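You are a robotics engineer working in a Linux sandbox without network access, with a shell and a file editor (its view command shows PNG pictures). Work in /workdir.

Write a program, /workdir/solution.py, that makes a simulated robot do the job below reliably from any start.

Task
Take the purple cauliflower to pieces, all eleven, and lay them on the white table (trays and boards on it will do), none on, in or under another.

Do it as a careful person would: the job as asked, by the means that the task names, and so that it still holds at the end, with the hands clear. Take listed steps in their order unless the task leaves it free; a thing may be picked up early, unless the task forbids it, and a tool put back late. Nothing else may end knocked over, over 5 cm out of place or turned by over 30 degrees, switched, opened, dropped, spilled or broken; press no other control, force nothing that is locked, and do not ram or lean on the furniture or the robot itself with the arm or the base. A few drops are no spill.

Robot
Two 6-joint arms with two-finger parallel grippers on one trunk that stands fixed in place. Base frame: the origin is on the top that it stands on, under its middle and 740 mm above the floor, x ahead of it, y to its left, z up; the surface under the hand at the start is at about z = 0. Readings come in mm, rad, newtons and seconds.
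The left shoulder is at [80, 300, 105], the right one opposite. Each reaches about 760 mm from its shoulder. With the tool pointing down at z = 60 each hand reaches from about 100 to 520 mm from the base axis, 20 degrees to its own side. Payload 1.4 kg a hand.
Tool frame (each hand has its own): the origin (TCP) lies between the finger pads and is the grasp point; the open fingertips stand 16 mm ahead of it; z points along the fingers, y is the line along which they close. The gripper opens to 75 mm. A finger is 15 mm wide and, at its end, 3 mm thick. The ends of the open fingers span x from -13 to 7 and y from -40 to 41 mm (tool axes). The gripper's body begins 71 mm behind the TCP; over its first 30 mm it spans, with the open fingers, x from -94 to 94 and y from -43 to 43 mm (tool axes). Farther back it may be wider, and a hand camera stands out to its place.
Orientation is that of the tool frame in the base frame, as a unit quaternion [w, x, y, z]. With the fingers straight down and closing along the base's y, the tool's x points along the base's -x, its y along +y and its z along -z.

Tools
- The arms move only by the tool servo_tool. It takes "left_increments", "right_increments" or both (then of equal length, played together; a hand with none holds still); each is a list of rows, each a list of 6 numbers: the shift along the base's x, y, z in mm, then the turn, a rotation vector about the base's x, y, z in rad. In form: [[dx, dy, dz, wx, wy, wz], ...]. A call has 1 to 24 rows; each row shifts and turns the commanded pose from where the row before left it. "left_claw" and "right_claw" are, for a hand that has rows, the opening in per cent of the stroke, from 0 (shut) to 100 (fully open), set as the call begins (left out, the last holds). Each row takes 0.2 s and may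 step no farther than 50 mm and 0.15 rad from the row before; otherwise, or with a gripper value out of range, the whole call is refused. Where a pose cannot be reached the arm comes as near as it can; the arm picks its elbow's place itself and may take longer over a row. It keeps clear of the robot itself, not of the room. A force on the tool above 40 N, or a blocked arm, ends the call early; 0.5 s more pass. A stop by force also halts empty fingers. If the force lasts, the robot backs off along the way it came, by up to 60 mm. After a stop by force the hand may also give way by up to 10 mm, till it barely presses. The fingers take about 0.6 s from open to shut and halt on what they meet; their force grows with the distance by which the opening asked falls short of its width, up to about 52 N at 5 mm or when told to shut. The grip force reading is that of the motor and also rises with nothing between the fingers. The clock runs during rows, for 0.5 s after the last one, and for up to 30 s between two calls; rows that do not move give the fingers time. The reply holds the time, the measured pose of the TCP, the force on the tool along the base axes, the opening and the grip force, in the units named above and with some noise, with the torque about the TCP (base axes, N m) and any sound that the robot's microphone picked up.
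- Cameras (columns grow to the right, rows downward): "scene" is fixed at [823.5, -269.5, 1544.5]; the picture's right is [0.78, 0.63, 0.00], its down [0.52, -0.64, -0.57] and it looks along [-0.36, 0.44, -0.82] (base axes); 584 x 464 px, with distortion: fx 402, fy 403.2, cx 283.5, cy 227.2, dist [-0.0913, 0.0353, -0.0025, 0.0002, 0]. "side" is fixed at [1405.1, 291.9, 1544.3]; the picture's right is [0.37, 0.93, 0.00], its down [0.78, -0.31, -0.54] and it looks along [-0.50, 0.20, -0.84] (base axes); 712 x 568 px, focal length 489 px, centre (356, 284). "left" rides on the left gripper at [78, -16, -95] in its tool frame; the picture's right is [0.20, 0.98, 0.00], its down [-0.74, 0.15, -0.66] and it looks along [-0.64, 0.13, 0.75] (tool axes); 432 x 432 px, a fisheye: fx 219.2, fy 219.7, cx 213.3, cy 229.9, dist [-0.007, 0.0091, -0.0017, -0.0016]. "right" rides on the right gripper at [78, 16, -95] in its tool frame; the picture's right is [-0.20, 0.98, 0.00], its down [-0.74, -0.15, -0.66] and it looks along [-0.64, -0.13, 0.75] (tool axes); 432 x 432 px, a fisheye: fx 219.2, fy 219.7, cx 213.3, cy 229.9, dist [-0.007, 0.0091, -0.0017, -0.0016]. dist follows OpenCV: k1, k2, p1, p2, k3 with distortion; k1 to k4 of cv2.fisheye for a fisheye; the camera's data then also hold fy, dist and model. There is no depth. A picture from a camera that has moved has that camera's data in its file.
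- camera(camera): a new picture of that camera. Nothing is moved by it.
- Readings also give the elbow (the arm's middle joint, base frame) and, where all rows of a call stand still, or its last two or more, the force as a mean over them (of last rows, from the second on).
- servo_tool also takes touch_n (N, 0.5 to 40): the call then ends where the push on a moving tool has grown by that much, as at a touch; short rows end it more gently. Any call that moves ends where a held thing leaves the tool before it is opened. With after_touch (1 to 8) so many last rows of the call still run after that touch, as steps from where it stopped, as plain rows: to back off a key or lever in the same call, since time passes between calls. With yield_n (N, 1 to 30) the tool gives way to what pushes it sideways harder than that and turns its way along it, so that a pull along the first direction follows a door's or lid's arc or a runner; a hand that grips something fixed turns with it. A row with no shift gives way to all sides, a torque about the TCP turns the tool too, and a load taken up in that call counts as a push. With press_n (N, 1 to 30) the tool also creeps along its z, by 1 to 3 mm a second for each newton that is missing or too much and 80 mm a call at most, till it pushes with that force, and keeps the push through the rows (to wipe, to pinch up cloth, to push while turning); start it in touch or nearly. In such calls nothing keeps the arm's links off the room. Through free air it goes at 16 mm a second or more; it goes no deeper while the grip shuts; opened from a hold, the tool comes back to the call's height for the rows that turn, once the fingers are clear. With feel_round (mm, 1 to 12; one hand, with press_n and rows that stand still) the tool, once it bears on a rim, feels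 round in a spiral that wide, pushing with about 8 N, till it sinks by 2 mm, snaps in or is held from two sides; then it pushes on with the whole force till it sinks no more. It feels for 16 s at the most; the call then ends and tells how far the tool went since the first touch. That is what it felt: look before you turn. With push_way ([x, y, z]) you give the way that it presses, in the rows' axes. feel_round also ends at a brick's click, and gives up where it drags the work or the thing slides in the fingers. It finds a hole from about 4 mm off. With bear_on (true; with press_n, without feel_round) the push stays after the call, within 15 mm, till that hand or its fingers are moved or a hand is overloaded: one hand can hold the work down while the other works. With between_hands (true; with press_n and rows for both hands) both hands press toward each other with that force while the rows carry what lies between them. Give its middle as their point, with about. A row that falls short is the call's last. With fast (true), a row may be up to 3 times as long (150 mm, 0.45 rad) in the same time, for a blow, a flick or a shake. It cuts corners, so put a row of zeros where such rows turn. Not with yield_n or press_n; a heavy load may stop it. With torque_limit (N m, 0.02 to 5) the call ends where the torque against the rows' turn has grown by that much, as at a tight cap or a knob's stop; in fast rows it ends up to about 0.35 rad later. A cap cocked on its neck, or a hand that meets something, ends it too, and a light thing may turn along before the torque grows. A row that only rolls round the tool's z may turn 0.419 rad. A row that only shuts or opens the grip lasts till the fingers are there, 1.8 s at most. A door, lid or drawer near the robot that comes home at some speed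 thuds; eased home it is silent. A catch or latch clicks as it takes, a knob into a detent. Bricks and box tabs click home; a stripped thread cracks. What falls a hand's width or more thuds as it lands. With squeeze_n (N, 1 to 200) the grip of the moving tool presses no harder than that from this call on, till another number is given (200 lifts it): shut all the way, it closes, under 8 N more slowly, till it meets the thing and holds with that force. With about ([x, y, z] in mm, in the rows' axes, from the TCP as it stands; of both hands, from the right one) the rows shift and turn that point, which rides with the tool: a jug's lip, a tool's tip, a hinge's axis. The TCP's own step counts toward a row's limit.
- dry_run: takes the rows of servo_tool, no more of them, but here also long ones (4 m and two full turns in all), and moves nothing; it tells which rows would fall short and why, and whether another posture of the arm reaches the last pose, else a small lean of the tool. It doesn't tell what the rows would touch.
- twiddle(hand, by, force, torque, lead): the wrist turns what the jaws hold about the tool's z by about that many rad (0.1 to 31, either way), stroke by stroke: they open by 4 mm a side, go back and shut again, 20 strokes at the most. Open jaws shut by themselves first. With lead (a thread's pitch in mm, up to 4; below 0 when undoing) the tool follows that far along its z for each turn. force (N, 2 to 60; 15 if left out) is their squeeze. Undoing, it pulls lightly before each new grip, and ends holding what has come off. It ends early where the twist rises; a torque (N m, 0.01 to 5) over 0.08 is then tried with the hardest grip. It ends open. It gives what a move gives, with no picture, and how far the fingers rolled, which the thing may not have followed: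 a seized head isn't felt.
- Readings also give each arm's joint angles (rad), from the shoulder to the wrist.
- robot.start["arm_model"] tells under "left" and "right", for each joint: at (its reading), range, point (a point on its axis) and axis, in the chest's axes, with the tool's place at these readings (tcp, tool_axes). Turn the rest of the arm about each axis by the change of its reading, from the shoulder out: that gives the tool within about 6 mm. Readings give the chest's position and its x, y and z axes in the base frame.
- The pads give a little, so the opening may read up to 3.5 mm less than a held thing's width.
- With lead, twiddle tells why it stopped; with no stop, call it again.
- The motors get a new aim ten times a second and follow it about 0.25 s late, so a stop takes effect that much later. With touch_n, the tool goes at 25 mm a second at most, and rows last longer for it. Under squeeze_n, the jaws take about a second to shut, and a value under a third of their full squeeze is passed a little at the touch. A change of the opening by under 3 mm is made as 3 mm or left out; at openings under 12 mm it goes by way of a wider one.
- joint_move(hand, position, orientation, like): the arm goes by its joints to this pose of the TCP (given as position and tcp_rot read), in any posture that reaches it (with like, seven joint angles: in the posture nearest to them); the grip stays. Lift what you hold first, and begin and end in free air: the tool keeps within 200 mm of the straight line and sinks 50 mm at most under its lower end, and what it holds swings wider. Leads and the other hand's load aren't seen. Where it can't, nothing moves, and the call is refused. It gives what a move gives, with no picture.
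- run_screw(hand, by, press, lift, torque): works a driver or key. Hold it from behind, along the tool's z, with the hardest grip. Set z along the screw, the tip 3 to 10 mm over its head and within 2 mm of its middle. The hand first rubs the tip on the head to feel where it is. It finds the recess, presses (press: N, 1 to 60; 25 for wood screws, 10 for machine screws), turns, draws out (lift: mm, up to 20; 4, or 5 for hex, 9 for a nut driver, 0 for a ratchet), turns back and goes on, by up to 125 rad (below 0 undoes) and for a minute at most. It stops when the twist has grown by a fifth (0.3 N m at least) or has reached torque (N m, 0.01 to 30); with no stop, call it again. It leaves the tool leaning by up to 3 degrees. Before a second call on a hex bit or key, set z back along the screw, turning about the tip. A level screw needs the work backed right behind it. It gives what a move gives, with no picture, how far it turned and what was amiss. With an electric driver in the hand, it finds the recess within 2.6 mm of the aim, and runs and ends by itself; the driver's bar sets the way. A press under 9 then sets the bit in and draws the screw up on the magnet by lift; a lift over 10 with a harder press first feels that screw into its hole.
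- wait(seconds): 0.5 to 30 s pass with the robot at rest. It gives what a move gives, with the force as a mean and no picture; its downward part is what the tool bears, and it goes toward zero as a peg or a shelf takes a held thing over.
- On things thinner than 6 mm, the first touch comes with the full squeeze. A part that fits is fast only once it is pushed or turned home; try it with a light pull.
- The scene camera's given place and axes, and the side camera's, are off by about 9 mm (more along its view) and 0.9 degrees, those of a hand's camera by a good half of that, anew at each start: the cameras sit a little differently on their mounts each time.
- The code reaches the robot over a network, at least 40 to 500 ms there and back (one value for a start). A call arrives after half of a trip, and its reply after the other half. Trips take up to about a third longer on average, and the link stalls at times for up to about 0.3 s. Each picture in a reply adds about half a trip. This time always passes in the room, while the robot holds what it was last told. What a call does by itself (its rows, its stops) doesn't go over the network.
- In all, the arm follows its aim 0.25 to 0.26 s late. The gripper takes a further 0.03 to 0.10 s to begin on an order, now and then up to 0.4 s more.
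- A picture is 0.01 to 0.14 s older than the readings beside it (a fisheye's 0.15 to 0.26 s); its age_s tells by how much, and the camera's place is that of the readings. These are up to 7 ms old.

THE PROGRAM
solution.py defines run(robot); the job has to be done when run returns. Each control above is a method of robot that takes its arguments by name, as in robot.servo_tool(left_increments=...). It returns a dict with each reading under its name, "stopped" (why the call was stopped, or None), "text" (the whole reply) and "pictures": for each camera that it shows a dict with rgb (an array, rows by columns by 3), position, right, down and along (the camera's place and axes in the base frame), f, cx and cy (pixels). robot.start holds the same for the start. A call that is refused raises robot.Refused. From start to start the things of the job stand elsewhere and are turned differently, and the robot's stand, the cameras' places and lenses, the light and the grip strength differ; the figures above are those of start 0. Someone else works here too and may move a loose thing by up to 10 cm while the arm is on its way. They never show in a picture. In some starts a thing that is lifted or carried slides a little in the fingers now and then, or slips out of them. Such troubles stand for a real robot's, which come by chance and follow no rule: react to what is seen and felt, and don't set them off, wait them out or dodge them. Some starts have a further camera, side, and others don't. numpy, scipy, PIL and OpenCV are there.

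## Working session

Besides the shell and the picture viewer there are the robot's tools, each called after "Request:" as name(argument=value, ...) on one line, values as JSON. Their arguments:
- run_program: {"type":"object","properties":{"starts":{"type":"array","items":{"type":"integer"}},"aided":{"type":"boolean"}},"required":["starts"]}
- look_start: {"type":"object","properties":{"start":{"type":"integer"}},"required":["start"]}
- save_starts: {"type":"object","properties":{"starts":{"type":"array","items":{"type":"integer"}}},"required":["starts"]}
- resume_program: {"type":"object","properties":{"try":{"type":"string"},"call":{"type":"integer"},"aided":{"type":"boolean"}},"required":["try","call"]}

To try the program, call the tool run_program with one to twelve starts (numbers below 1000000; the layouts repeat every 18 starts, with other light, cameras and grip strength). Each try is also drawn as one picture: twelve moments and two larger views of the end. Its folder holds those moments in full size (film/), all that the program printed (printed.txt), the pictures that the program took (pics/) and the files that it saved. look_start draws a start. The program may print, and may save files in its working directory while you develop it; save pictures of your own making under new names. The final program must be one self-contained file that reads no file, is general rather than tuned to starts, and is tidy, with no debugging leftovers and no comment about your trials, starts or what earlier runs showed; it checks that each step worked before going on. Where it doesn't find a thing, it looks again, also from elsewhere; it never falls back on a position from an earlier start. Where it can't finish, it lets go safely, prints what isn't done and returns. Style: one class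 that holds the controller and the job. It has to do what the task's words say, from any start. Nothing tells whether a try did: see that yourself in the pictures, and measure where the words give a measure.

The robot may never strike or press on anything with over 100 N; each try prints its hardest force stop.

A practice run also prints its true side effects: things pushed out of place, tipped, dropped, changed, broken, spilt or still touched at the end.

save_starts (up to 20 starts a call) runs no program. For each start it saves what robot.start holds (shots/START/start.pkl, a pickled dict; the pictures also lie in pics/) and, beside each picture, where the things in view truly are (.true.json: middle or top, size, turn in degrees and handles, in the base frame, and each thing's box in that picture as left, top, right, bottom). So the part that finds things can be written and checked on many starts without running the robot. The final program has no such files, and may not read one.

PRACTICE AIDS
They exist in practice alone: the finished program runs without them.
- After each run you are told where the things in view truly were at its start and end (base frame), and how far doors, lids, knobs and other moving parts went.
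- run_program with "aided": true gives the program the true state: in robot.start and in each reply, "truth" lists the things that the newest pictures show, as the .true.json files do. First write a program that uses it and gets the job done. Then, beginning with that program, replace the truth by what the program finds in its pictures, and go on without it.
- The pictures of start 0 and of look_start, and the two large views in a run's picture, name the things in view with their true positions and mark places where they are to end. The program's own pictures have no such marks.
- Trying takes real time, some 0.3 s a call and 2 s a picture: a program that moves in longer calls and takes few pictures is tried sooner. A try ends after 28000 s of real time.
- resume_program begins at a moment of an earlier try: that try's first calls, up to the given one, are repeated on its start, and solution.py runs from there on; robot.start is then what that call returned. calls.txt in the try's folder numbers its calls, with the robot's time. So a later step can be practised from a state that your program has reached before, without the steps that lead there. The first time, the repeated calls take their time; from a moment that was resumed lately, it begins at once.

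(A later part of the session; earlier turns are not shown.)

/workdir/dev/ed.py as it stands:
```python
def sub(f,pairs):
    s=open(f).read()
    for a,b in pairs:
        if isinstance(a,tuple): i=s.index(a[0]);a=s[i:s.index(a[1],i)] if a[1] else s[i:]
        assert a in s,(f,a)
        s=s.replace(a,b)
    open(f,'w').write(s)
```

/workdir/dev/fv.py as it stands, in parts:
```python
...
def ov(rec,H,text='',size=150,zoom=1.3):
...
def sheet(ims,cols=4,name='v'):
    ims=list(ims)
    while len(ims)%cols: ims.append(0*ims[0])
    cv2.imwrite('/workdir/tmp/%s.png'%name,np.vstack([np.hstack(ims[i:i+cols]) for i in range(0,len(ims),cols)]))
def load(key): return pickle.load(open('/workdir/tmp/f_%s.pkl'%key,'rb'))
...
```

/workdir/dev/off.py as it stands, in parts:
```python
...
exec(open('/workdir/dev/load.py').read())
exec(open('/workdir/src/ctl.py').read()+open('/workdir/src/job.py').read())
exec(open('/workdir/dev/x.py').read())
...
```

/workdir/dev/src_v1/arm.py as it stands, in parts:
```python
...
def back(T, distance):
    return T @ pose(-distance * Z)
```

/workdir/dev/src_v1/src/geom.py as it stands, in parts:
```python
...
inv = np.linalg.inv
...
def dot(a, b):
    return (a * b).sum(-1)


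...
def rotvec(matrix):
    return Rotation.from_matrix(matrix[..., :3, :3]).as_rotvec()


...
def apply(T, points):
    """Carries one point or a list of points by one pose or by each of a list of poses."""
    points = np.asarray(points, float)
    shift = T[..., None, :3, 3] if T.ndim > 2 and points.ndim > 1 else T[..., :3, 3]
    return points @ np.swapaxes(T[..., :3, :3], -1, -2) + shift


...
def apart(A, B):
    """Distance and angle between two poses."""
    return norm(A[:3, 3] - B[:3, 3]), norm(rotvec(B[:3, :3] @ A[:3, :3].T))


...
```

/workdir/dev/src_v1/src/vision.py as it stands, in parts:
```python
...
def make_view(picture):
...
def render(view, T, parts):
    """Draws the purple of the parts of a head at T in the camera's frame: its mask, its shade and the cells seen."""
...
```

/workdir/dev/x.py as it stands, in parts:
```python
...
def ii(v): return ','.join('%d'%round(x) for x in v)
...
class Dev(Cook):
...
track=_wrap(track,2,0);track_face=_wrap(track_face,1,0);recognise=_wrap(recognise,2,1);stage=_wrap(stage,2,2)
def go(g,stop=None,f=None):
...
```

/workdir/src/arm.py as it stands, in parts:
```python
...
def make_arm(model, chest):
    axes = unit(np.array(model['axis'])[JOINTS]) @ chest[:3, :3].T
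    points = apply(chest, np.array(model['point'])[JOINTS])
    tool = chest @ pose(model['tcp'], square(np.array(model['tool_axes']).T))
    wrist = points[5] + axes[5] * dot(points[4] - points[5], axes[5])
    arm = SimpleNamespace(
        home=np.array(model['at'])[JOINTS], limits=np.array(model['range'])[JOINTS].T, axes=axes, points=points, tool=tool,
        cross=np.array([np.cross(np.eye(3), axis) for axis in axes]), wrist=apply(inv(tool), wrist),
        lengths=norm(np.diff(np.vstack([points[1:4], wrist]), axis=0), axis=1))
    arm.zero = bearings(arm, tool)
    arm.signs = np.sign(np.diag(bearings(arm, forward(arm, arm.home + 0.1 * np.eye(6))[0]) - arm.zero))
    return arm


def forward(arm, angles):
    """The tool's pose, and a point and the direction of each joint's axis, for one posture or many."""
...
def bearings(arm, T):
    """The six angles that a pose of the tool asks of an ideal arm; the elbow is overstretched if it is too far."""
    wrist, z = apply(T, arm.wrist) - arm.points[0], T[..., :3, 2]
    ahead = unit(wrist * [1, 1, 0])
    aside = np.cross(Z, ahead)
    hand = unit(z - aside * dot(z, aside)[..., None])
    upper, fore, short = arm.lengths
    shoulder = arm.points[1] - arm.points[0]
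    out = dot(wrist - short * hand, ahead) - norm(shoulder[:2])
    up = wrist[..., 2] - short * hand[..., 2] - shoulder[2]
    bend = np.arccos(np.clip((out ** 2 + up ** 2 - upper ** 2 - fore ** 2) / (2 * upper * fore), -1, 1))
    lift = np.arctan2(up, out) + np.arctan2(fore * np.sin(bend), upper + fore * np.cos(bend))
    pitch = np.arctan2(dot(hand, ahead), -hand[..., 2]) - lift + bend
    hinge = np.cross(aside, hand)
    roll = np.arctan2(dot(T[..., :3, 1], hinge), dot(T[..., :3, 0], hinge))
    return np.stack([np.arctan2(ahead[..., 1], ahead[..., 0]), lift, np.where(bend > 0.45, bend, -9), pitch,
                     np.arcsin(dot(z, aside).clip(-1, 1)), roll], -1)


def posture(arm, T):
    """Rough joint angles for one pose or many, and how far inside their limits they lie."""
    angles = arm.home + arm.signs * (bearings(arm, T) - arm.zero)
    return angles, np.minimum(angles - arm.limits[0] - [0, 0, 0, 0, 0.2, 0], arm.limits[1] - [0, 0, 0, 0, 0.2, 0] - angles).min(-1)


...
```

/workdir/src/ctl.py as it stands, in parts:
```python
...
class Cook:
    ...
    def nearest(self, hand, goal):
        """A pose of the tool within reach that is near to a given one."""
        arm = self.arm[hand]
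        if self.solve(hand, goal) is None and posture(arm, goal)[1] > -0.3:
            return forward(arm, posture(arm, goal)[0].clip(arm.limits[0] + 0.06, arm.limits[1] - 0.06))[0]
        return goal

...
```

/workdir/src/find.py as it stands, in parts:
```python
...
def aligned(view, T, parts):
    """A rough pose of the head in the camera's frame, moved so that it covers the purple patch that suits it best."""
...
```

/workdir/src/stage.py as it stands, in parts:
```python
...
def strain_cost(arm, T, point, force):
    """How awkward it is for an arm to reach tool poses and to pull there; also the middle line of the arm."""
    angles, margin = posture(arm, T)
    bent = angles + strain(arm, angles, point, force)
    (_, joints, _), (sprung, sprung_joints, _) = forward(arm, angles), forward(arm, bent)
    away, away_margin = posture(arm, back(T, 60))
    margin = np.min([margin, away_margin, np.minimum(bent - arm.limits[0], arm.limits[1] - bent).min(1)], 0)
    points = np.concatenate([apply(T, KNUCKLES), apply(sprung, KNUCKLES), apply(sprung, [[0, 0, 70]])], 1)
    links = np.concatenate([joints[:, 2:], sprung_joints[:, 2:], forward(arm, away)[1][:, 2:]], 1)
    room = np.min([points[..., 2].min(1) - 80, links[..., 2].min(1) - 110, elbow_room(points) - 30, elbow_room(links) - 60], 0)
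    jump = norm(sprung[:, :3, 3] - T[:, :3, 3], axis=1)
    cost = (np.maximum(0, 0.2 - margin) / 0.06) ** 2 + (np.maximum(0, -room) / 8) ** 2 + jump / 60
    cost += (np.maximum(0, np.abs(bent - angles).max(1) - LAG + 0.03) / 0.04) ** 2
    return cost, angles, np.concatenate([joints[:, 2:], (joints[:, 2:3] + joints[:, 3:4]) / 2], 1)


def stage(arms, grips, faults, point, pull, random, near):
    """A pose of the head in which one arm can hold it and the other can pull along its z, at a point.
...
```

```bash
cd /workdir; cat dev/ed.py; cat dev/pr.sh; cat dev/mock.py | head -80; python - <<'E'
import pickle
s=pickle.load(open('shots/0/start.pkl','rb'))
print(s['arm_model']['left']['range'],s['arm_model']['left']['at'])
E
```

```text
def sub(f,pairs):
    s=open(f).read()
    for a,b in pairs:
        if isinstance(a,tuple): i=s.index(a[0]);a=s[i:s.index(a[1],i)] if a[1] else s[i:]
        assert a in s,(f,a)
        s=s.replace(a,b)
    open(f,'w').write(s)
#!/bin/bash
n=$(ls /workdir/runs | sort | tail -1 | cut -d_ -f1); [ -n "$1" ] && n=$1
for d in /workdir/runs/${n}_*; do basename $d; grep -v '^$' $d/printed.txt | cut -c1-${2:-700}; done
import sys,json,os
os.environ['OMP_NUM_THREADS']='1';os.environ['OPENBLAS_NUM_THREADS']='1'
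for _f in 'head tables geom shape vision find face arm grips stage ctl+job'.split(): exec(compile(''.join(open('/workdir/src/%s.py'%_g).read() for _g in _f.split('+')),_f,'exec'))
exec(open('/workdir/dev/x.py').read());TAG='m'
def Mtruth(t):
    c=[x for x in t if x['name']=='purple cauliflower'][0];return pose(c['centre'],rot(np.radians(c['yaw'])*Z))@pose([0,19.5,-19.5])
class Robot:
    class Refused(Exception): pass
    def __init__(r,n):
        r.start=pickle.load(open('/workdir/shots/%d/start.pkl'%n,'rb'));r.M=None
        for f in ('scene','side','left','right'):
            try: r.M=Mtruth(json.load(open('/workdir/shots/%d/pics/000_%s.true.json'%(n,f)))['things']);break
            except Exception: pass
        r.t=0;r.worst=0
    def servo_tool(r,**a):
        g=r.g;out=dict(stopped=None,text='')
        for h in HANDS:
            if h+'_increments' not in a: continue
            q=g.angles(h);T=r.T[h]
            for row in a[h+'_increments']:
                assert norm(row[:3])<=50 and norm(row[3:])<=.15
                T=pose(T[:3,3]+row[:3],rot(row[3:])@T[:3,:3]);q2=inverse(g.ideal[h],T,q,0)
                if q2 is None: r.miss+=1
                else: q=q2
            r.T[h]=T;P=forward(g.ideal[h],q)[0];x=Rotation.from_matrix(P[:3,:3]).as_quat();j=np.zeros(7);j[JOINTS]=q
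            out.update({h+'_position':P[:3,3],h+'_tcp_rot':[x[3],*x[:3]],h+'_joint angles':j})
            if h+'_claw' in a: out[h+'_finger_gap']=a[h+'_claw']*.75 or 36
            n=len(a[h+'_increments'])
        r.t+=.2*n+.7;out['time']=r.t
        if r.miss: print('MISS%d'%r.miss,end=' ');r.miss=0
        return out
class Mock(Dev):
    def __init__(s,robot):
        Cook.__init__(s,robot);s.n=0;s.key='m';robot.g=s;robot.T=dict(s.aim);robot.miss=0;s.stop=None
    def keep(s,*a): pass
    def shot(s,*a): pass
    def follow(s,*a,**k): return True
    def patches(s,h,t):
        s.travel(h,s.eye_pose(h,np.array([*t,0.]),330));return [(apply(s.robot.M,[20,-37,35]),5000)]
    def identify(s,h,spot,side):
        s.travel(h,s.eye_pose(h,spot,215,side));M=s.robot.M;s.head=dict.fromkeys(HANDS,M);s.p(ii(M[:3,3]),'yaw%d'%np.degrees(np.arctan2(M[1,0],M[0,0])))
        if 'D' in s.parts: s.tray=M@pose([20.6,-37.4,0]);s.board=dict.fromkeys(HANDS,s.tray)
        s.calibrate(h);return True
    def touch(s,h,grip):
        s.p(grip.name,h[0],'f%.1f'%grip.fault,'' if s.carrier else 'cost%.1f'%s.chosen);Cook.touch(s,h,grip)
    def take(s,h,grip): Cook.take(s,h,grip)
    def holds_well(s,h,hold): return Cook.holds_well(s,h,hold)
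    def exert(s,h,f,pt,tools=None):
        if tools is None: return Cook.exert(s,h,f,pt,tools)
        return Cook.exert(s,h,0*f,pt,tools)
    def work_in(s,h,grip,force,rock=0.,tilt=0.):
        Cook.work_in(s,h,grip,force,rock,tilt);s.pops+=tilt>.12
    def raise_up(s,h,name):
        if name!='D': return Cook.raise_up(s,h,name)
        pts=s.points_on(h,name);s.line(h,pose(45*Z)@s.aim[h]);s.parts=s.parts.replace('D','');s.load[h]=pts;s.robot.M=s.head[h];return False
    def pull(s,h,root):
        s.brace(HANDS);s.exert(h,27*Z,root);return True
if __name__=='__main__':
  for n in map(int,sys.argv[1:]):
    print('\n== start',n,end='');r=Robot(n)
    if r.M is None: continue
    g=Mock(r);t=time.time()
    try: g.work()
    except Exception: print(traceback.format_exc()[-900:])
    print('\nend',g.parts,'t%d cpu%d'%(r.t,time.time()-t))
[[-2.58309, 3.01942], [-1.53589, 2.05949], [0.0, 0.0], [0.03491, 3.05433], [-1.53589, 1.53589], [0.03491, 3.10669], [-2.05949, 2.05949]] [0.0089, 0.43162, 0.0, 1.33204, 1.3809, 1.5584, 0.01466]
```

```bash
cd /workdir; python - <<'E'
import sys;sys.path.insert(0,'dev')
from ed import sub
sub('src/arm.py',[
("""    arm.zero = bearings(arm, tool)
    arm.signs = np.sign(np.diag(bearings(arm, forward(arm, arm.home + 0.1 * np.eye(6))[0]) - arm.zero))""",
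"""    arm.zero = bearings(arm, tool)[0]
    arm.signs = np.sign(np.diag(bearings(arm, forward(arm, arm.home + 0.1 * np.eye(6))[0])[0] - arm.zero))"""),
('''an ideal arm; the elbow is overstretched if it is too far."""''','''an ideal arm, and how much farther the arm could stretch."""'''),
("(2 * upper * fore), -1, 1))","(2 * upper * fore), -1, 0.94))"),
("""    return np.stack([np.arctan2(ahead[..., 1], ahead[..., 0]), lift, np.where(bend > 0.45, bend, -9), pitch,
                     np.arcsin(dot(z, aside).clip(-1, 1)), roll], -1)""",
"""    angles = [np.arctan2(ahead[..., 1], ahead[..., 0]), lift, bend, pitch, np.arcsin(dot(z, aside).clip(-1, 1)), roll]
    return np.stack(angles, -1), upper + fore - np.hypot(out, up)"""),
("""    angles = arm.home + arm.signs * (bearings(arm, T) - arm.zero)
    return angles, np.minimum(angles - arm.limits[0] - [0, 0, 0, 0, 0.2, 0], arm.limits[1] - [0, 0, 0, 0, 0.2, 0] - angles).min(-1)""",
"""    angles, slack = bearings(arm, T)
    angles = arm.home + arm.signs * (angles - arm.zero)
    margin = np.minimum(angles - arm.limits[0], arm.limits[1] - angles) - [0, 0, 0, 0, 0.2, 0]
    return angles, np.minimum(margin.min(-1), (slack - 10) / 150)"""),
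])
sub('src/ctl.py',[("posture(arm, goal)[1] > -0.3","posture(arm, goal)[1] > -0.4")])
sub('src/stage.py',[("back(T, 60)","back(T, 70)")])
E
cat > dev/f3.py <<'E'
TAG='d'
def run(robot):
    VERB[0]=1;g=Dev(robot,'d8567_231');go(g,lambda s:sum(s.failures.values())>1)
E
bash dev/b.sh f3.py; python dev/mock.py 1 2 3 2>&1 | cut -c1-250
```

```text
== start 1
@0 t0 ABCDEFGHIJK: 168,-31,12 yaw87 | cal 0,0,0,0,0,0 0,0,0,0,0,0 mount 1:-4,-3,-1 1:6,-2,4 | 
@5 t19 ABCDEFGHIJK: D l f0.4 cost0.5 | lay 286,162 | 
@30 t78 ABCEFGHIJK: G r f0.4 cost0.5 | 
@47 t108 ABCEFGHIJK: stage7.5 390,-1,228 up0.4 | K l f0.0  | lay 438,-260 | 
@65 t150 ABCEFHIJK: stage7.0 427,67,118 up0.3 | B r f0.0  | lay 545,-251 | 
@87 t196 ACEFHIJK: stage11.9 413,20,227 up0.4 | I r f0.4  | lay 325,-260 | 
@108 t245 ACEFHJK: stage7.2 329,29,160 up0.0 | J r f0.5  | lay 500,-154 | 
@126 t285 ACEFHK: stage7.6 435,14,238 up0.5 | H r f1.8  | lay 164,148 | 
@145 t328 ACEFK: stage7.7 349,53,227 up0.6 | E r f0.4  | lay 375,-158 | 
@171 t388 ACFK: stage7.9 306,18,252 up0.8 | F r f1.8  | lay 459,-45 | 
@194 t436 ACK: stage11.1 484,16,175 up-0.2 | C r f0.9  | lay 266,-176 | 
@213 t480 AK: stage7.4 463,84,139 up0.0 | A r f0.0  | lay 342,-46 | 
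@232 t522 K: 
@233 t525 K: lay 401,251 | 
@239 t538 K: 
end K t540 cpu7

== start 2
@0 t0 ABCDEFGHIJK: 184,-44,12 yaw114 | cal 0,0,0,0,0,0 0,0,0,0,0,0 mount 1:1,-2,-8 1:4,-1,-8 | 
@5 t19 ABCDEFGHIJK: D l f0.4 cost0.5 | lay 322,162 | 
@30 t78 ABCEFGHIJK: G r f0.4 cost1.3 | 
@47 t108 ABCEFGHIJK: stage7.5 447,85,232 up0.4 | K l f0.0  | lay 433,-259 | 
@67 t155 ABCEFHIJK: stage6.9 371,92,109 up0.3 | B r f0.0  | lay 545,-251 | 
@88 t200 ACEFHIJK: stage12.0 417,22,223 up0.4 | I r f0.4  | lay 339,-200 | 
@109 t247 ACEFHJK: stage7.3 299,29,180 up0.1 | J r f0.5  | lay 433,-144 | 
@126 t286 ACEFHK: stage7.3 475,22,175 up0.2 | H r f1.8  | lay 582,-169 | 
@145 t328 ACEFK: stage7.8 361,33,235 up0.6 | E r f0.4  | lay 236,-203 | 
@169 t380 ACFK: stage8.0 319,85,268 up0.9 | F r f0.5  | lay 511,-73 | 
@192 t430 ACK: stage10.8 493,62,194 up-0.1 | C r f0.9  | lay 397,-26 | 
@210 t471 AK: stage7.2 467,40,126 up0.1 | A r f0.4  | lay 370,73 | 
@229 t514 K: 
@230 t518 K: lay 420,255 | 
@236 t531 K: 
end K t534 cpu7

== start 3
@0 t0 ABCDEFGHIJK: 176,63,12 yaw92 | cal 0,0,0,0,0,0 0,0,0,0,0,0 mount 1:4,5,-6 1:-10,-1,1 | 
@5 t17 ABCDEFGHIJK: D l f0.4 cost0.5 | lay 355,217 | 
@30 t76 ABCEFGHIJK: G r f0.4 cost0.5 | 
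@47 t106 ABCEFGHIJK: stage7.5 459,82,230 up0.4 | K l f0.0  | lay 482,-258 | 
@67 t152 ABCEFHIJK: stage6.8 420,63,109 up0.3 | B r f0.0  | lay 373,-239 | 
@88 t196 ACEFHIJK: stage12.1 407,13,231 up0.5 | I r f0.4  | lay 446,-152 | 
@109 t243 ACEFHJK: stage7.6 338,38,165 up0.2 | J r f0.5  | lay 575,-194 | 
@126 t282 ACEFHK: stage7.4 472,-12,213 up0.3 | H r f1.8  | lay 278,-159 | 
@145 t325 ACEFK: stage7.5 233,65,258 up0.9 | E r f0.2  | lay 376,-68 | 
@167 t372 ACFK: stage7.7 290,104,251 up0.9 | F r f0.5  | lay 529,-81 | 
@190 t421 ACK: stage11.2 463,7,209 up-0.2 | C r f0.9  | lay 205,-77 | 
@208 t462 AK: stage7.1 476,51,121 up0.0 | A r f0.0  | lay 382,36 | 
@227 t506 K: 
@228 t509 K: lay 481,257 | 
@234 t521 K: 
end K t524 cpu7
```

Request:
resume_program(try="124_start1", call=231)

```text
start 1: the program ran to its end; ended at 895 s after 266 calls; force stops 0; side effects: none; picture: runs/125_start1/film.png
truly, at the start (base frame, mm): white table top [345.0, -31.0, 0.0], turned 90.0 degrees; purple cauliflower middle [187.0, -32.0, 31.0], turned 87.0 degrees; purple floret middle [191.0, 30.0, 30.0], turned 87.0 degrees; purple floret middle [191.0, 19.0, 55.0], turned 87.0 degrees; purple floret middle [189.0, -7.0, 71.0], turned 87.0 degrees; purple floret middle [194.0, -34.0, 67.0], turned 87.0 degrees; purple floret middle [189.0, -52.0, 55.0], turned 87.0 degrees; purple floret middle [208.0, -52.0, 35.0], turned 87.0 degrees; crank knob middle [305.0, -250.0, -222.0], turned 90.0 degrees; yellow parts board middle [206.0, -12.0, 6.0], turned -93.0 degrees; grinding ring middle [310.0, 195.0, -231.0], turned -90.0 degrees; green hopper middle [395.0, -140.0, -220.0], turned -90.0 degrees; blue parts board middle [305.0, -165.0, -244.0], turned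 -90.0 degrees; bearing wheel middle [220.0, 195.0, -233.0], turned -90.0 degrees; blue parts board middle [305.0, 115.0, -231.0], turned -90.0 degrees; hopper lid middle [305.0, -85.0, -229.0], turned -90.0 degrees
truly, at the end (base frame, mm): white table top [345.0, -31.0, 0.0], turned 90.0 degrees; purple cauliflower middle [344.0, 229.0, 9.0], turned -27.0 degrees; purple floret middle [334.0, -1.0, 19.0], turned -150.0 degrees; purple floret middle [367.0, -227.0, 14.0], turned 144.0 degrees; purple floret middle [449.0, -179.0, 15.0], turned -159.0 degrees; purple floret middle [516.0, 272.0, 12.0], turned 107.0 degrees; purple floret middle [356.0, -96.0, 16.0], turned -85.0 degrees; purple floret middle [449.0, -20.0, 27.0], turned 38.0 degrees; purple floret middle [482.0, -267.0, 26.0], turned 75.0 degrees; purple floret middle [294.0, -184.0, 24.0], turned 33.0 degrees; purple floret middle [572.0, -186.0, 14.0], turned 155.0 degrees; purple floret middle [513.0, -123.0, 8.0], turned 39.0 degrees; yellow parts board middle [206.0, -12.0, 6.0], turned -93.0 degrees
truly, parts that move: brown mailer back wall turns from 90 (shut) to 0 (open) degrees: -0 at the start, -0 to -0 on the way, -0 at the end; window handle turns from 0 (shut) to 90 (open) degrees: 0 at the start, 0 to 0 on the way, 0 at the end
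```

```bash
cd /workdir; bash dev/pr.sh "" 900
```

```text
125_start1
key d8567r
@231 t437 ACEFHK: stage8.1 421,23,332 up0.6 | H r z 0.57,0.80,-0.20 s-1  | touch -12,-45,0/-9,-36,44 g42 | took -10,-45,2/-8,-38,42 g38 | see l 0.58 9,-5,-2 1°  | hold NO 0.58 7,-1,-9 1,1,0° g37.0 | hold ok 0.44 4,0,-1 1,1,0° g36.0 | <pop> | pull True F21 (18:17) g37,36 | lay 290,-178 | 
@276 t514 ACEFK: stage8.5 297,88,249 up0.7 | E r z -0.25,0.58,-0.77 s1  | touch 4,-50,39/33,-28,46 g34 | see r 0.42 0,0,0 0° BAD | took 5,-49,39/32,-29,46 g31 | hold NO 0.57 2,0,4 0,1,0° g35.8 | hold NO 0.52 2,-1,-4 4,1,-1° g35.8 | see l 0.49 -6,4,3 5°  | <pop> | pull True F27 (24:18) g30,35 | lay 369,-100 | 
@331 t607 ACFK: see l 0.53 -6,2,4 9°  | stage8.4 289,106,266 up0.9 | F r z 0.10,0.93,-0.34 s-1  | touch 17,-56,1/18,-44,35 g33 | took 18,-56,3/19,-46,34 g29 | see l 0.63 11,-1,0 4°  | hold NO 0.63 8,3,-13 -14,-3,3° g35.0 | see l 0.00 0,0,0 0° BAD | hold ok 0.59 -1,-4,-1 8,0,-3° g36.3 | <pop> | pull True F27 (24:19) g28,36 | lay 443,-24 | 
@378 t686 ACK: stage11.3 466,32,197 up-0.2 | C r z -0.76,0.52,-0.39 s-1  | touch 43,-49,-5/33,-37,29 g35 | see r 0.34 0,0,0 0° BAD | took 42,-48,-4/33,-37,27 g31 | hold NO 0.71 -1,-4,-3 10,2,-5° g35.5 | see l 0.67 2,6,6 16°  | hold NO 0.67 2,7,1 -16,0,5° g33.4 | see l 0.00 0,0,0 0° BAD | see l 0.73 -7,1,0 1°  | pull True F30 (27:19) g32,35 | <pop> | lay 442,-172 | 
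@434 t780 AK: see l 0.00 0,0,0 0° BAD | stage7.4 466,19,110 up0.1 | A r z -0.97,-0.02,-0.25 s1  | see r 0.49 5,-7,1 1°  | touch 59,-16,0/52,-15,28 g25 | see r 0.23 0,0,0 0° BAD | took 59,-16,1/52,-15,27 g24 | see l 0.00 0,0,0 0° BAD | hold NO 0.00 1,-1,1 1,0,0° g34.9 | see l 0.58 -1,-5,4 6°  | see l 0.00 0,0,0 0° BAD | hold NO 0.00 2,0,3 0,0,0° g35.0 | see l 0.00 0,0,0 0° BAD | see l 0.00 0,0,0 0° BAD | <pop> | pull True F24 (21:19) g24,35 | lay 341,19 | 
@489 t871 K: 
@490 t875 K: lay 337,242 | 
@496 t890 K: 
END @497 t895 cpu21 K
```

View /workdir/runs/125_start1/film.png

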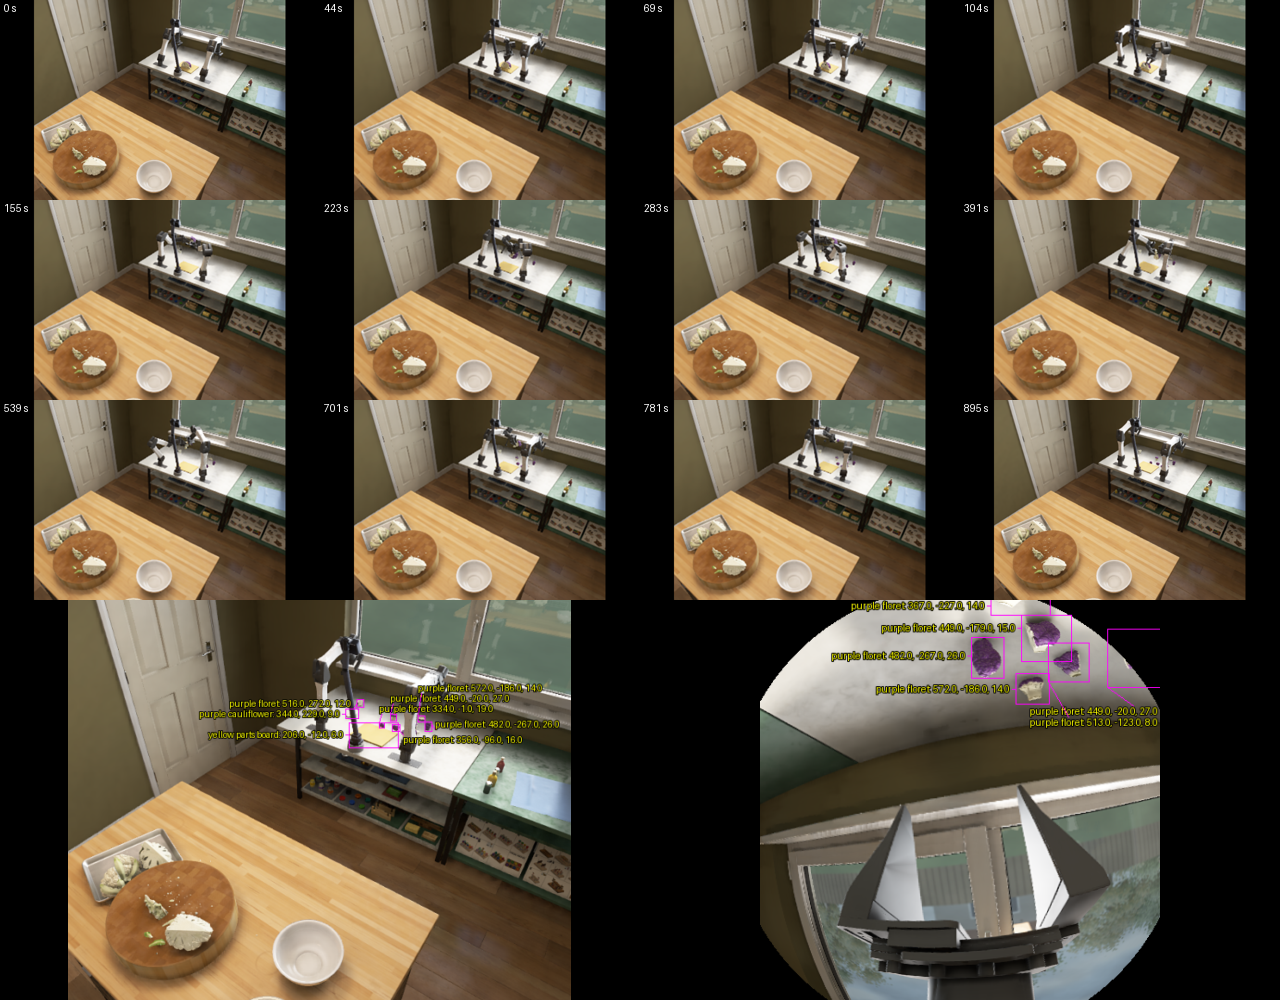

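View /workdir/tmp/m_d8567r.png

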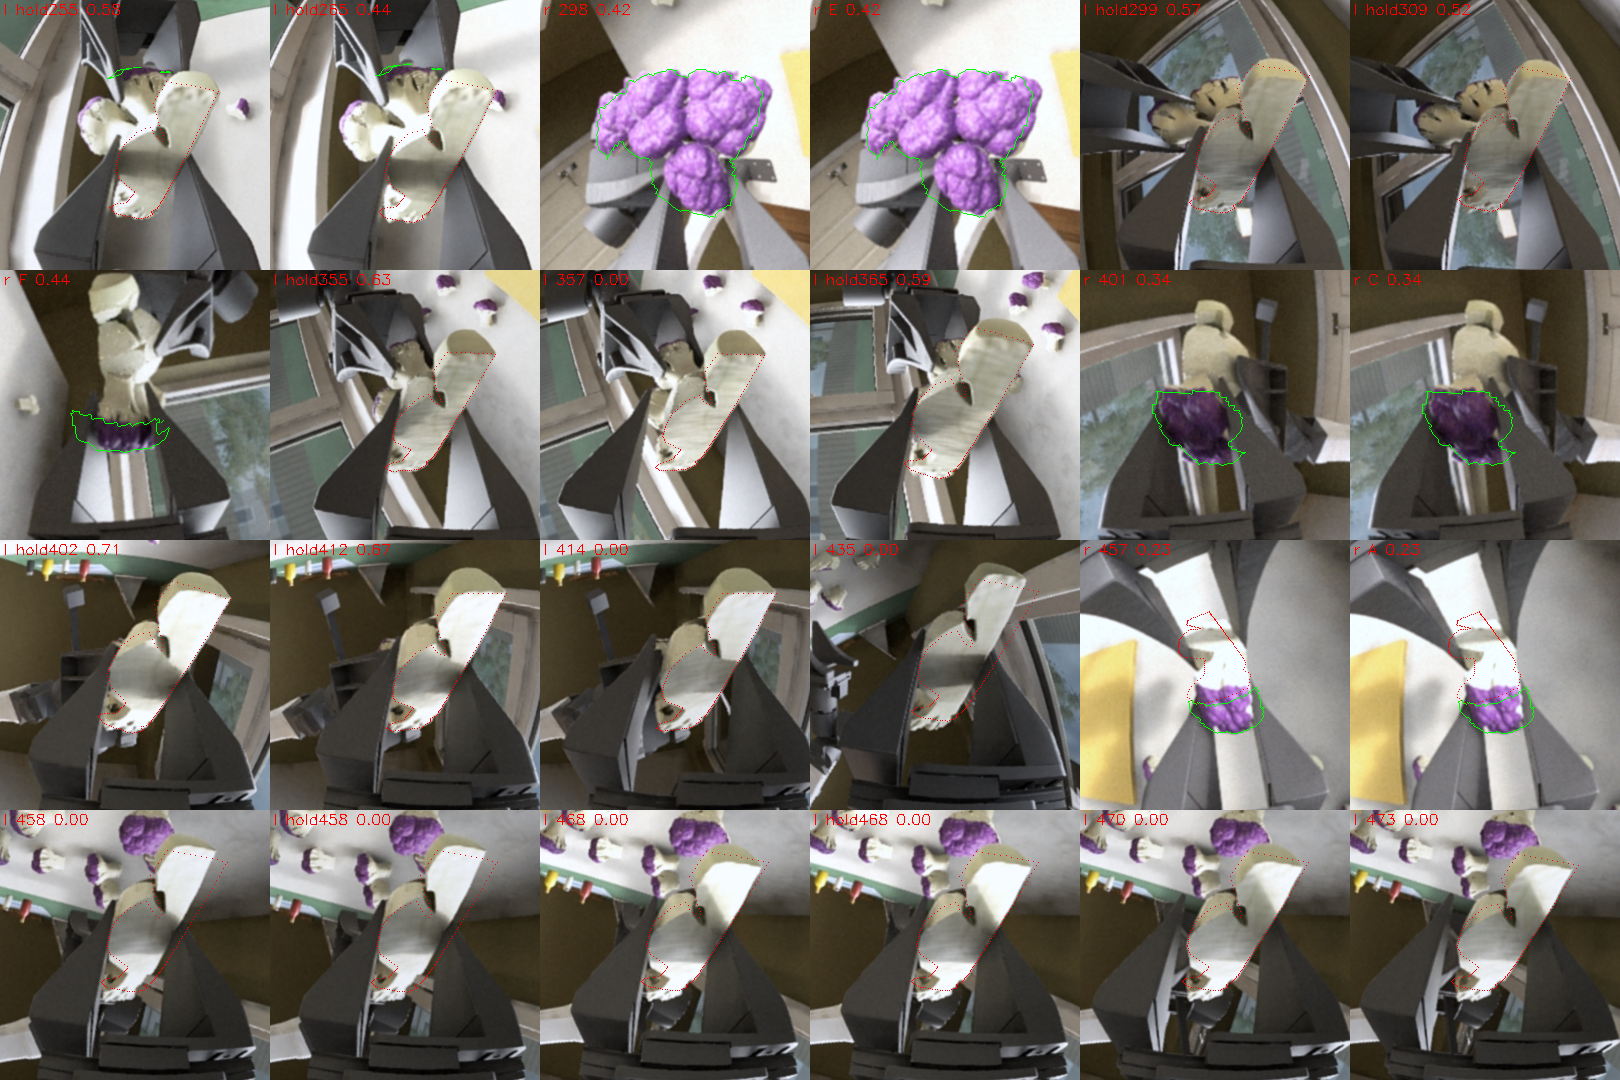

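```bash
cd /workdir; for d in runs/12[0-5]_* runs/11[5-9]_*; do echo $d $(stat -c %y $d/printed.txt | cut -c12-19) $(wc -l < $d/calls.txt) $(ls $d/pics | wc -l) $(ls -tr $d/pics | head -1) $(stat -c %y $d/pics/$(ls -tr $d/pics | head -1) | cut -c12-19); done; sed -n 1,12p runs/125_start1/calls.txt | cut -c1-200; awk '{print $3}' runs/125_start1/calls.txt | sort | uniq -c | sort -rn | head
```

```text
runs/120_start7 12:26:41 270 32 311_left.png 00:00:00
runs/121_start1 14:34:19 93 40 105_left.png 00:00:00
runs/121_start2 14:32:46 72 34 090_left.png 00:00:00
runs/122_start1 14:38:22 83 46 100_right.png 00:00:00
runs/122_start2 14:43:05 171 66 192_right.png 00:00:00
runs/123_start2 14:55:22 187 42 225_right.png 00:00:00
runs/124_start1 15:10:37 240 96 277_left.png 00:00:00
runs/124_start2 15:03:24 110 50 130_right.png 00:00:00
runs/125_start1 15:40:13 497 102 526_left.png 00:00:00
runs/115_start0 11:30:27 257 10 291_left.png 00:00:00
runs/116_start0 11:36:05 306 28 350_left.png 00:00:00
runs/117_start0 11:42:28 334 26 380_left.png 00:00:00
runs/118_start1 11:53:56 16 20 017_left.png 00:00:00
runs/118_start2 11:53:53 16 20 016_left.png 00:00:00
runs/118_start7 11:53:55 16 20 017_left.png 00:00:00
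runs/119_start1 12:04:53 170 78 195_right.png 00:00:00
runs/119_start2 12:00:56 74 30 068_right.png 00:00:00
runs/119_start7 12:11:35 284 94 318_right.png 00:00:00
1 3.8 s servo_tool
2 7.8 s servo_tool
3 8.0 s camera
4 10.2 s servo_tool
5 10.4 s camera
6 19.1 s servo_tool
7 24.1 s servo_tool
8 24.3 s camera
9 30.0 s servo_tool
10 34.4 s servo_tool
11 34.6 s camera
12 37.3 s servo_tool
    497 s
```

```bash
cd /workdir; cat dev/fv.py; bash dev/pr.sh 124 900
```

```text
exec(open('dev/mock.py').read().split("if __name__")[0])
def ov(rec,H,text='',size=150,zoom=1.3):
    view=make_view(rec['pic']);im=view.soft.clip(0,255).astype(np.uint8)[...,::-1].copy();T=inv(rec['cam'])@H;parts=rec['parts']
    im=cv2.resize(im,None,fx=zoom,fy=zoom,interpolation=cv2.INTER_CUBIC)
    m=cv2.resize(render(view,T,parts)[0],im.shape[1::-1]);cv2.drawContours(im,cv2.findContours((m>0.5).astype(np.uint8),cv2.RETR_LIST,cv2.CHAIN_APPROX_NONE)[0],-1,(0,255,0),1)
    c=project(view,apply(T,np.mean([SHAPE.bodies[n].middle for n in parts],0))).astype(int).clip(size,432-size)
    if inv(T)[1,3]>0:
        for q in project(view,apply(T,face_edges(parts)[0])): cv2.circle(im,tuple(((q+.5)*zoom-.5).round().astype(int).tolist()),0,(0,0,255),-1)
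    a=((c-size)*zoom).astype(int);w=int(2*size*zoom)-1
    im=im[a[1]:a[1]+w,a[0]:a[0]+w].copy();cv2.putText(im,'%s %d %s'%(rec['h'][0],rec['n'],text),(3,14),0,0.5,(0,0,255),1);return im
def sheet(ims,cols=4,name='v'):
    ims=list(ims)
    while len(ims)%cols: ims.append(0*ims[0])
    cv2.imwrite('/workdir/tmp/%s.png'%name,np.vstack([np.hstack(ims[i:i+cols]) for i in range(0,len(ims),cols)]))
def load(key): return pickle.load(open('/workdir/tmp/f_%s.pkl'%key,'rb'))
if __name__=='__main__':
    F=load(sys.argv[1]);print([(r['n'],r['h'][0],round(r['score'],2)) for r in F])
    ns=list(map(int,sys.argv[2:]))
    if ns: sheet([ov(r,r['new'],'%.2f'%r['score']) for r in F if r['n'] in ns],min(4,len(ns)))
124_start1
key d8567
@0 t0 ABCDEFGHIJK: id l 202,-37,35 True 0.63 163,-27,11 yaw91 up -0.01,0.01,1.00 | cal 1,1,0,2,2,-2 2,0,0,0,2,-1 mount 3:-4,-3,0 2:6,-2,4 | 
@8 t24 ABCDEFGHIJK: D l z -0.34,0.17,-0.92 s1 cost0.5 | touch 25,-35,69/22,-2,77 g31 | w10 27,-28,60 g32 | w12 26,-18,55 g32 | <pop> | w12 25,-7,51 g33 | see l 0.49 -11,6,-33 5°  | lay 469,254 | 
@37 t83 ABCEFGHIJK: G r z 0.24,0.25,-0.94 s-1 cost0.1 | touch -16,-12,67/11,-13,73 g25 | took -15,-11,65/9,-11,71 g22 | see r 0.51 2,0,-2 3°  | 
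@60 t118 ABCEFGHIJK: stage7.6 429,96,232 up0.4 | K l z 0.25,-0.97,0.00 s1  | touch 17,-20,-2/17,-19,38 g37 | g37 | hold ok 0.60 -1,-2,-2 -1,-1,1° g36.6 | <pop> | pull True F21 (18:18) g21,37 | lay 496,-257 | 
@93 t190 ABCEFHIJK: see l 0.48 -7,5,4 2°  | stage6.8 403,41,105 up0.3 | B r z -0.72,0.23,-0.66 s-1  | touch 69,-14,41/45,-16,67 g32 | took 65,-10,39/46,-12,62 g27 | see l 0.80 6,-5,-3 1°  | hold ok 0.80 -1,-1,-2 -3,-1,0° g36.5 | <pop> | pull True F24 (21:16) g26,36 | lay 376,-235 | 
@129 t254 ACEFHIJK: stage11.9 397,58,235 up0.4 | I r z 0.44,0.05,-0.90 s1  | touch -34,-25,18/3,-24,36 g38 | took -33,-22,24/-9,-23,35 g24 | see l 0.57 -9,8,5 2°  | hold NO 0.57 -8,4,7 -7,0,0° g36.2 | hold NO 0.65 -9,1,6 -2,1,1° g36.3 | <pop> | pull True F33 (30:20) g20,36 | lay 585,-198 | 
@186 t356 ACEFHJK: stage7.4 349,-24,155 up0.1 | J r z 0.55,0.72,-0.42 s1  | touch -25,-42,-4/-18,-26,30 g35 | took -24,-41,-2/-19,-28,27 g30 | hold NO 0.46 -4,1,5 0,3,-3° g36.3 | hold ok 0.44 -2,1,0 1,-1,0° g37.0 | <pop> | pull True F24 (21:15) g29,37 | lay 518,-100 | 
@231 t437 ACEFHK: stage7.8 457,8,321 up0.6 | H r z 0.57,0.80,-0.20 s-1  | Trying again: a pose is out of reach
@236 t448 ACEFHK: see l 0.61 7,-4,-1 1°  | stage9.3 454,70,296 up0.5 | H r z 0.57,0.80,-0.20 s-1  | Trying again: a pose is out of reach
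@240 t455 ACEFHK: 
END @240 t455 cpu37 ACEFHK
124_start2
key d9568
@0 t0 ABCDEFGHIJK: id l 195,10,35 True 0.70 195,-32,13 yaw114 up 0.01,0.01,1.00 | see r 0.32 25,16,3 6°  | cal 3,0,-1,-2,2,0 -2,1,0,4,2,0 mount 3:1,-2,-8 1:4,-1,-8 | 
@8 t21 ABCDEFGHIJK: D l z -0.34,0.17,-0.92 s1 cost0.5 | touch 24,-36,70/21,-2,77 g33 | w10 22,-32,62 g35 | <pop> | w12 19,-24,54 g34 | see l 0.48 -11,11,-30 7°  | lay 336,143 | 
@36 t72 ABCEFGHIJK: G r z 0.25,0.05,-0.97 s-1 cost0.5 | touch -13,-17,65/14,-17,72 g26 | took -15,-17,62/10,-17,68 g23 | see r 0.49 4,-2,-3 5°  | 
@61 t106 ABCEFGHIJK: stage7.5 387,17,235 up0.4 | K l z 0.25,-0.97,0.00 s1  | touch 19,-20,-3/19,-20,37 g37 | g36 | see l 0.68 -1,-7,1 7°  | hold NO 0.68 -4,-1,-6 -6,-4,2° g35.6 | hold ok 0.65 0,-2,-1 -1,0,0° g36.4 | STOP row 4 (right hand): held thing left tool | pull True F21 (18:17) g0,36 | Trying again: the floret slipped out of the fingers
@99 t174 ABCEFGHIJK: stage7.9 423,44,250 up0.5 | G r z 0.25,0.05,-0.97 s1  | Trying again: the head is not as it was
@110 t201 ABCEFGHIJK: 
END @110 t201 cpu22 ABCEFGHIJK
```

```bash
cd /workdir; cat > dev/t20.py <<'E'
exec(open('dev/fv.py').read().split("if __name__=='__main__':\n    F=load")[0])
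F=load('d9568');r=[r for r in F if r['n']==106][0]
view=make_view(r['pic']);C=inv(r['cam']);T0=C@r['old'];ims=[ov(r,r['old'],'old')]
for name,S in (('old',T0),('al',aligned(view,T0,r['parts']))):
    T,B,sc=track(view,S,None,r['parts'],(16,.1));print(name,sc,apart(T0,T));ims.append(ov(r,r['cam']@T,'%s %.2f'%(name,sc)))
ims.append(ov(r,r['cam']@aligned(view,T0,r['parts']),'aligned'))
sheet(ims)
for r in F:
    if r['n']>95: print(r['n'],r['h'],r['score'],r['carrier'],np.degrees(r['q'][r['h']]),apart(r['old'],r['new']))
E
python dev/t20.py
```

```text
old 0.5564975646240288 (np.float64(20.341964964920926), np.float64(0.388577503907142))
al 0.5595289051585665 (np.float64(21.977470136240367), np.float64(0.38646552550620317))
100 left 0.7597628573516914 left [ 24.8   2.  117.   27.4  94.7  33.8] (np.float64(0.4580272348395669), np.float64(0.06307631711351762))
106 right 0.5595289051585539 left [ 81.9 -29.1 141.1 -21.5 137.3 -81.4] (np.float64(21.97747013624708), np.float64(0.386465525506271))
```

View /workdir/tmp/v.png

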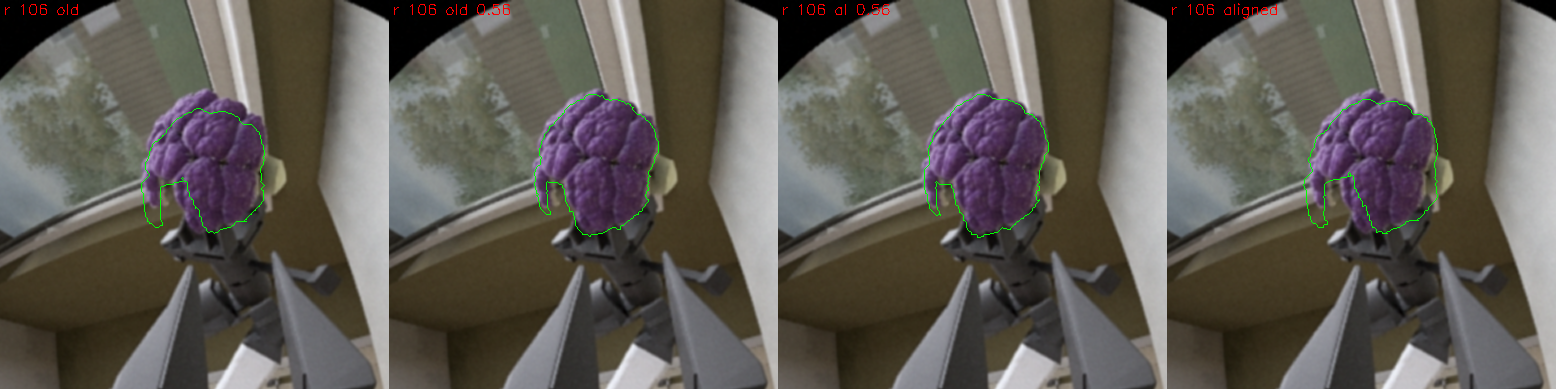

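```bash
cd /workdir; cat >> dev/t20.py <<'E'
r=[r for r in F if r['n']==106][0]
def tex(T,text):
    m,sh,_,_=render(view,T,r['parts']);c=np.argwhere(view.mask).mean(0).astype(int)
    im=np.dstack([((sh-1)*255*m).clip(0,255)]*3).astype(np.uint8)
    cv2.drawContours(im,cv2.findContours(view.mask,cv2.RETR_LIST,cv2.CHAIN_APPROX_NONE)[0],-1,(0,0,255),1)
    im=cv2.resize(im[c[0]-75:c[0]+75,c[1]-65:c[1]+65],None,fx=3,fy=3,interpolation=cv2.INTER_CUBIC);cv2.putText(im,text,(3,14),0,0.5,(0,255,0),1);return im
c=np.argwhere(view.mask).mean(0).astype(int)
ims=[cv2.resize((view.soft[...,::-1]*1.5).clip(0,255).astype(np.uint8)[c[0]-75:c[0]+75,c[1]-65:c[1]+65],None,fx=3,fy=3,interpolation=cv2.INTER_CUBIC),tex(T0,'old'),tex(T,'fit')]
T2,_,sc=track(view,T0,None,r['parts'],(16,.02));print(sc,apart(T0,T2));ims.append(tex(T2,'tight %.2f'%sc))
sheet(ims)
E
python dev/t20.py
```

```text
old 0.5564975646240288 (np.float64(20.341964964920926), np.float64(0.388577503907142))
al 0.5595289051585665 (np.float64(21.977470136240367), np.float64(0.38646552550620317))
100 left 0.7597628573516914 left [ 24.8   2.  117.   27.4  94.7  33.8] (np.float64(0.4580272348395669), np.float64(0.06307631711351762))
106 right 0.5595289051585539 left [ 81.9 -29.1 141.1 -21.5 137.3 -81.4] (np.float64(21.97747013624708), np.float64(0.386465525506271))
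0.45750894645830786 (np.float64(17.902903765067517), np.float64(0.007215282130010961))
```

View /workdir/tmp/v.png

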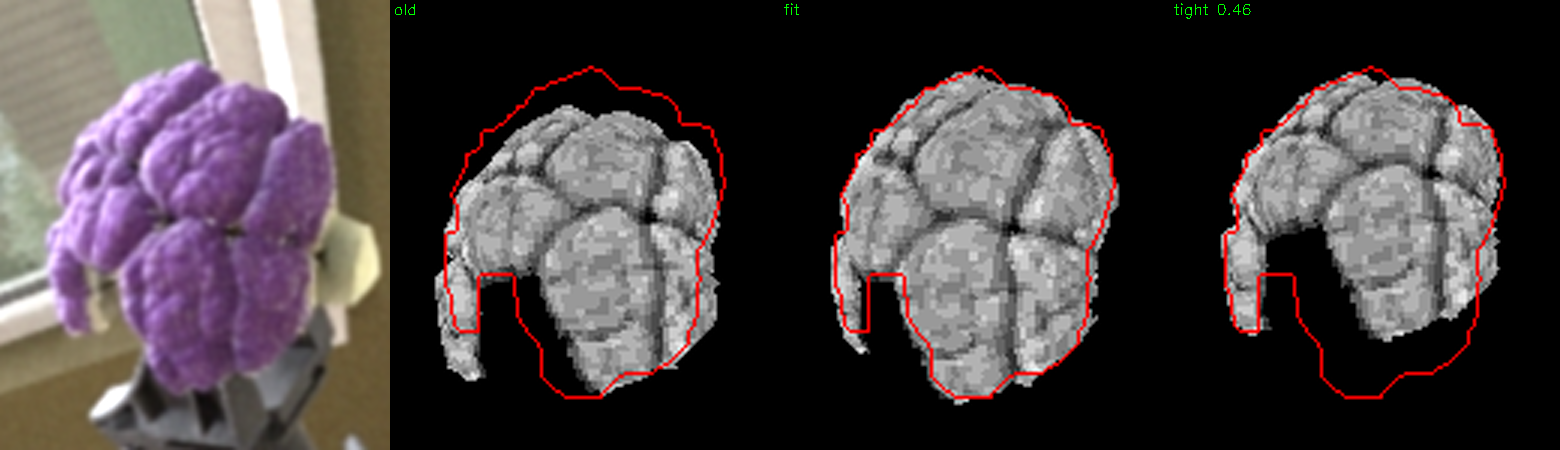

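```bash
cd /workdir; cat > dev/t21.py <<'E'
exec(open('dev/fv.py').read().split("if __name__=='__main__':\n    F=load")[0])
F=load('d9568')
for r in F:
    if r['n']>60:
        d=inv(r['old'])@r['new'];print(r['n'],r['h'],'%.2f'%r['score'],r['carrier'],ii(np.degrees(r['q']['left'])),'|',ii(np.degrees(r['q']['right'])),'| dM',ii(apply(d,[20,-20,20])-[20,-20,20]),ii(np.degrees(rotvec(d))),'base',ii(np.degrees(r['old'][:3,:3]@rotvec(d))),'intool',ii((inv(r['tool'])@r['new'])[:3,3]),ii(np.degrees(rotvec(inv(r['tool'])@r['new']))),'sag',ii(np.degrees(r['sag'][r['h']])))
sheet([ov(r,r['new'],'%.2f'%r['score']) for r in F if r['n']>70 and r['h']=='left'][-4:])
E
python dev/t21.py; sed -n 96,108p runs/124_start2/calls.txt
```

```text
61 right 0.49 right -7,-15,98,54,85,-2 | 52,2,103,65,75,36 | dM 4,-2,-3 -2,-3,4 base 4,-1,4 intool 13,-12,85 -128,-119,-15 sag 0,0,-2,1,0,0
65 left 0.68 right 45,-30,124,16,103,34 | 15,-9,125,-5,35,104 | dM -8,-12,-11 2,6,-9 base 0,11,0 intool 16,22,93 15,-110,114 sag 1,-1,0,-1,1,1
68 left 0.67 right 38,-16,112,21,95,41 | 15,-9,125,-6,34,104 | dM 0,-3,-1 -1,0,-1 base -1,0,-1 intool 14,20,45 16,-120,118 sag -1,1,-1,1,-1,0
71 left 0.65 right 36,-10,110,17,92,40 | 15,-9,125,-6,34,104 | dM 2,-1,0 -1,0,0 base -1,-1,-1 intool 12,19,19 16,-122,119 sag 0,1,-1,-1,0,-1
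81 left 0.68 right 35,-6,110,12,90,39 | 14,-10,125,-6,34,104 | dM -1,-8,0 -6,1,-4 base -4,2,-5 intool 17,19,1 17,-123,110 sag 0,1,-1,0,0,0
83 left 0.64 right 35,-6,110,12,90,39 | 14,-10,125,-6,34,104 | dM -1,0,0 0,0,0 base 0,1,0 intool 18,19,0 18,-122,110 sag 0,1,-1,0,0,0
86 left 0.65 right 32,-4,109,10,79,40 | 14,-10,125,-6,34,104 | dM 1,-1,-2 0,0,0 base 0,0,0 intool 15,25,-4 15,-119,120 sag -1,1,0,-1,-1,1
91 left 0.65 right 31,-4,111,9,78,40 | 14,-10,125,-6,34,104 | dM 1,-1,0 -1,0,0 base -1,0,-1 intool 13,19,-5 16,-120,119 sag 0,1,1,-1,0,0
100 left 0.76 left 25,2,117,27,95,34 | -1,-16,98,47,84,-5 | dM -1,0,1 -1,-1,-3 base -1,3,-2 intool 12,19,-6 20,-120,116 sag 0,0,0,-1,0,0
106 right 0.56 left 13,2,131,-58,37,52 | 82,-29,141,-21,137,-81 | dM -8,-12,5 -12,18,-2 base -10,17,-10 intool 4,11,156 105,-101,16 sag 0,-1,-2,0,0,-1
96 165.5 s servo_tool
97 167.2 s servo_tool
98 172.6 s servo_tool
99 174.0 s servo_tool
100 174.1 s camera
101 180.6 s servo_tool
102 181.4 s servo_tool
103 182.4 s servo_tool
104 188.0 s servo_tool
105 189.8 s servo_tool
106 189.8 s camera
107 192.3 s servo_tool
108 194.2 s servo_tool
```

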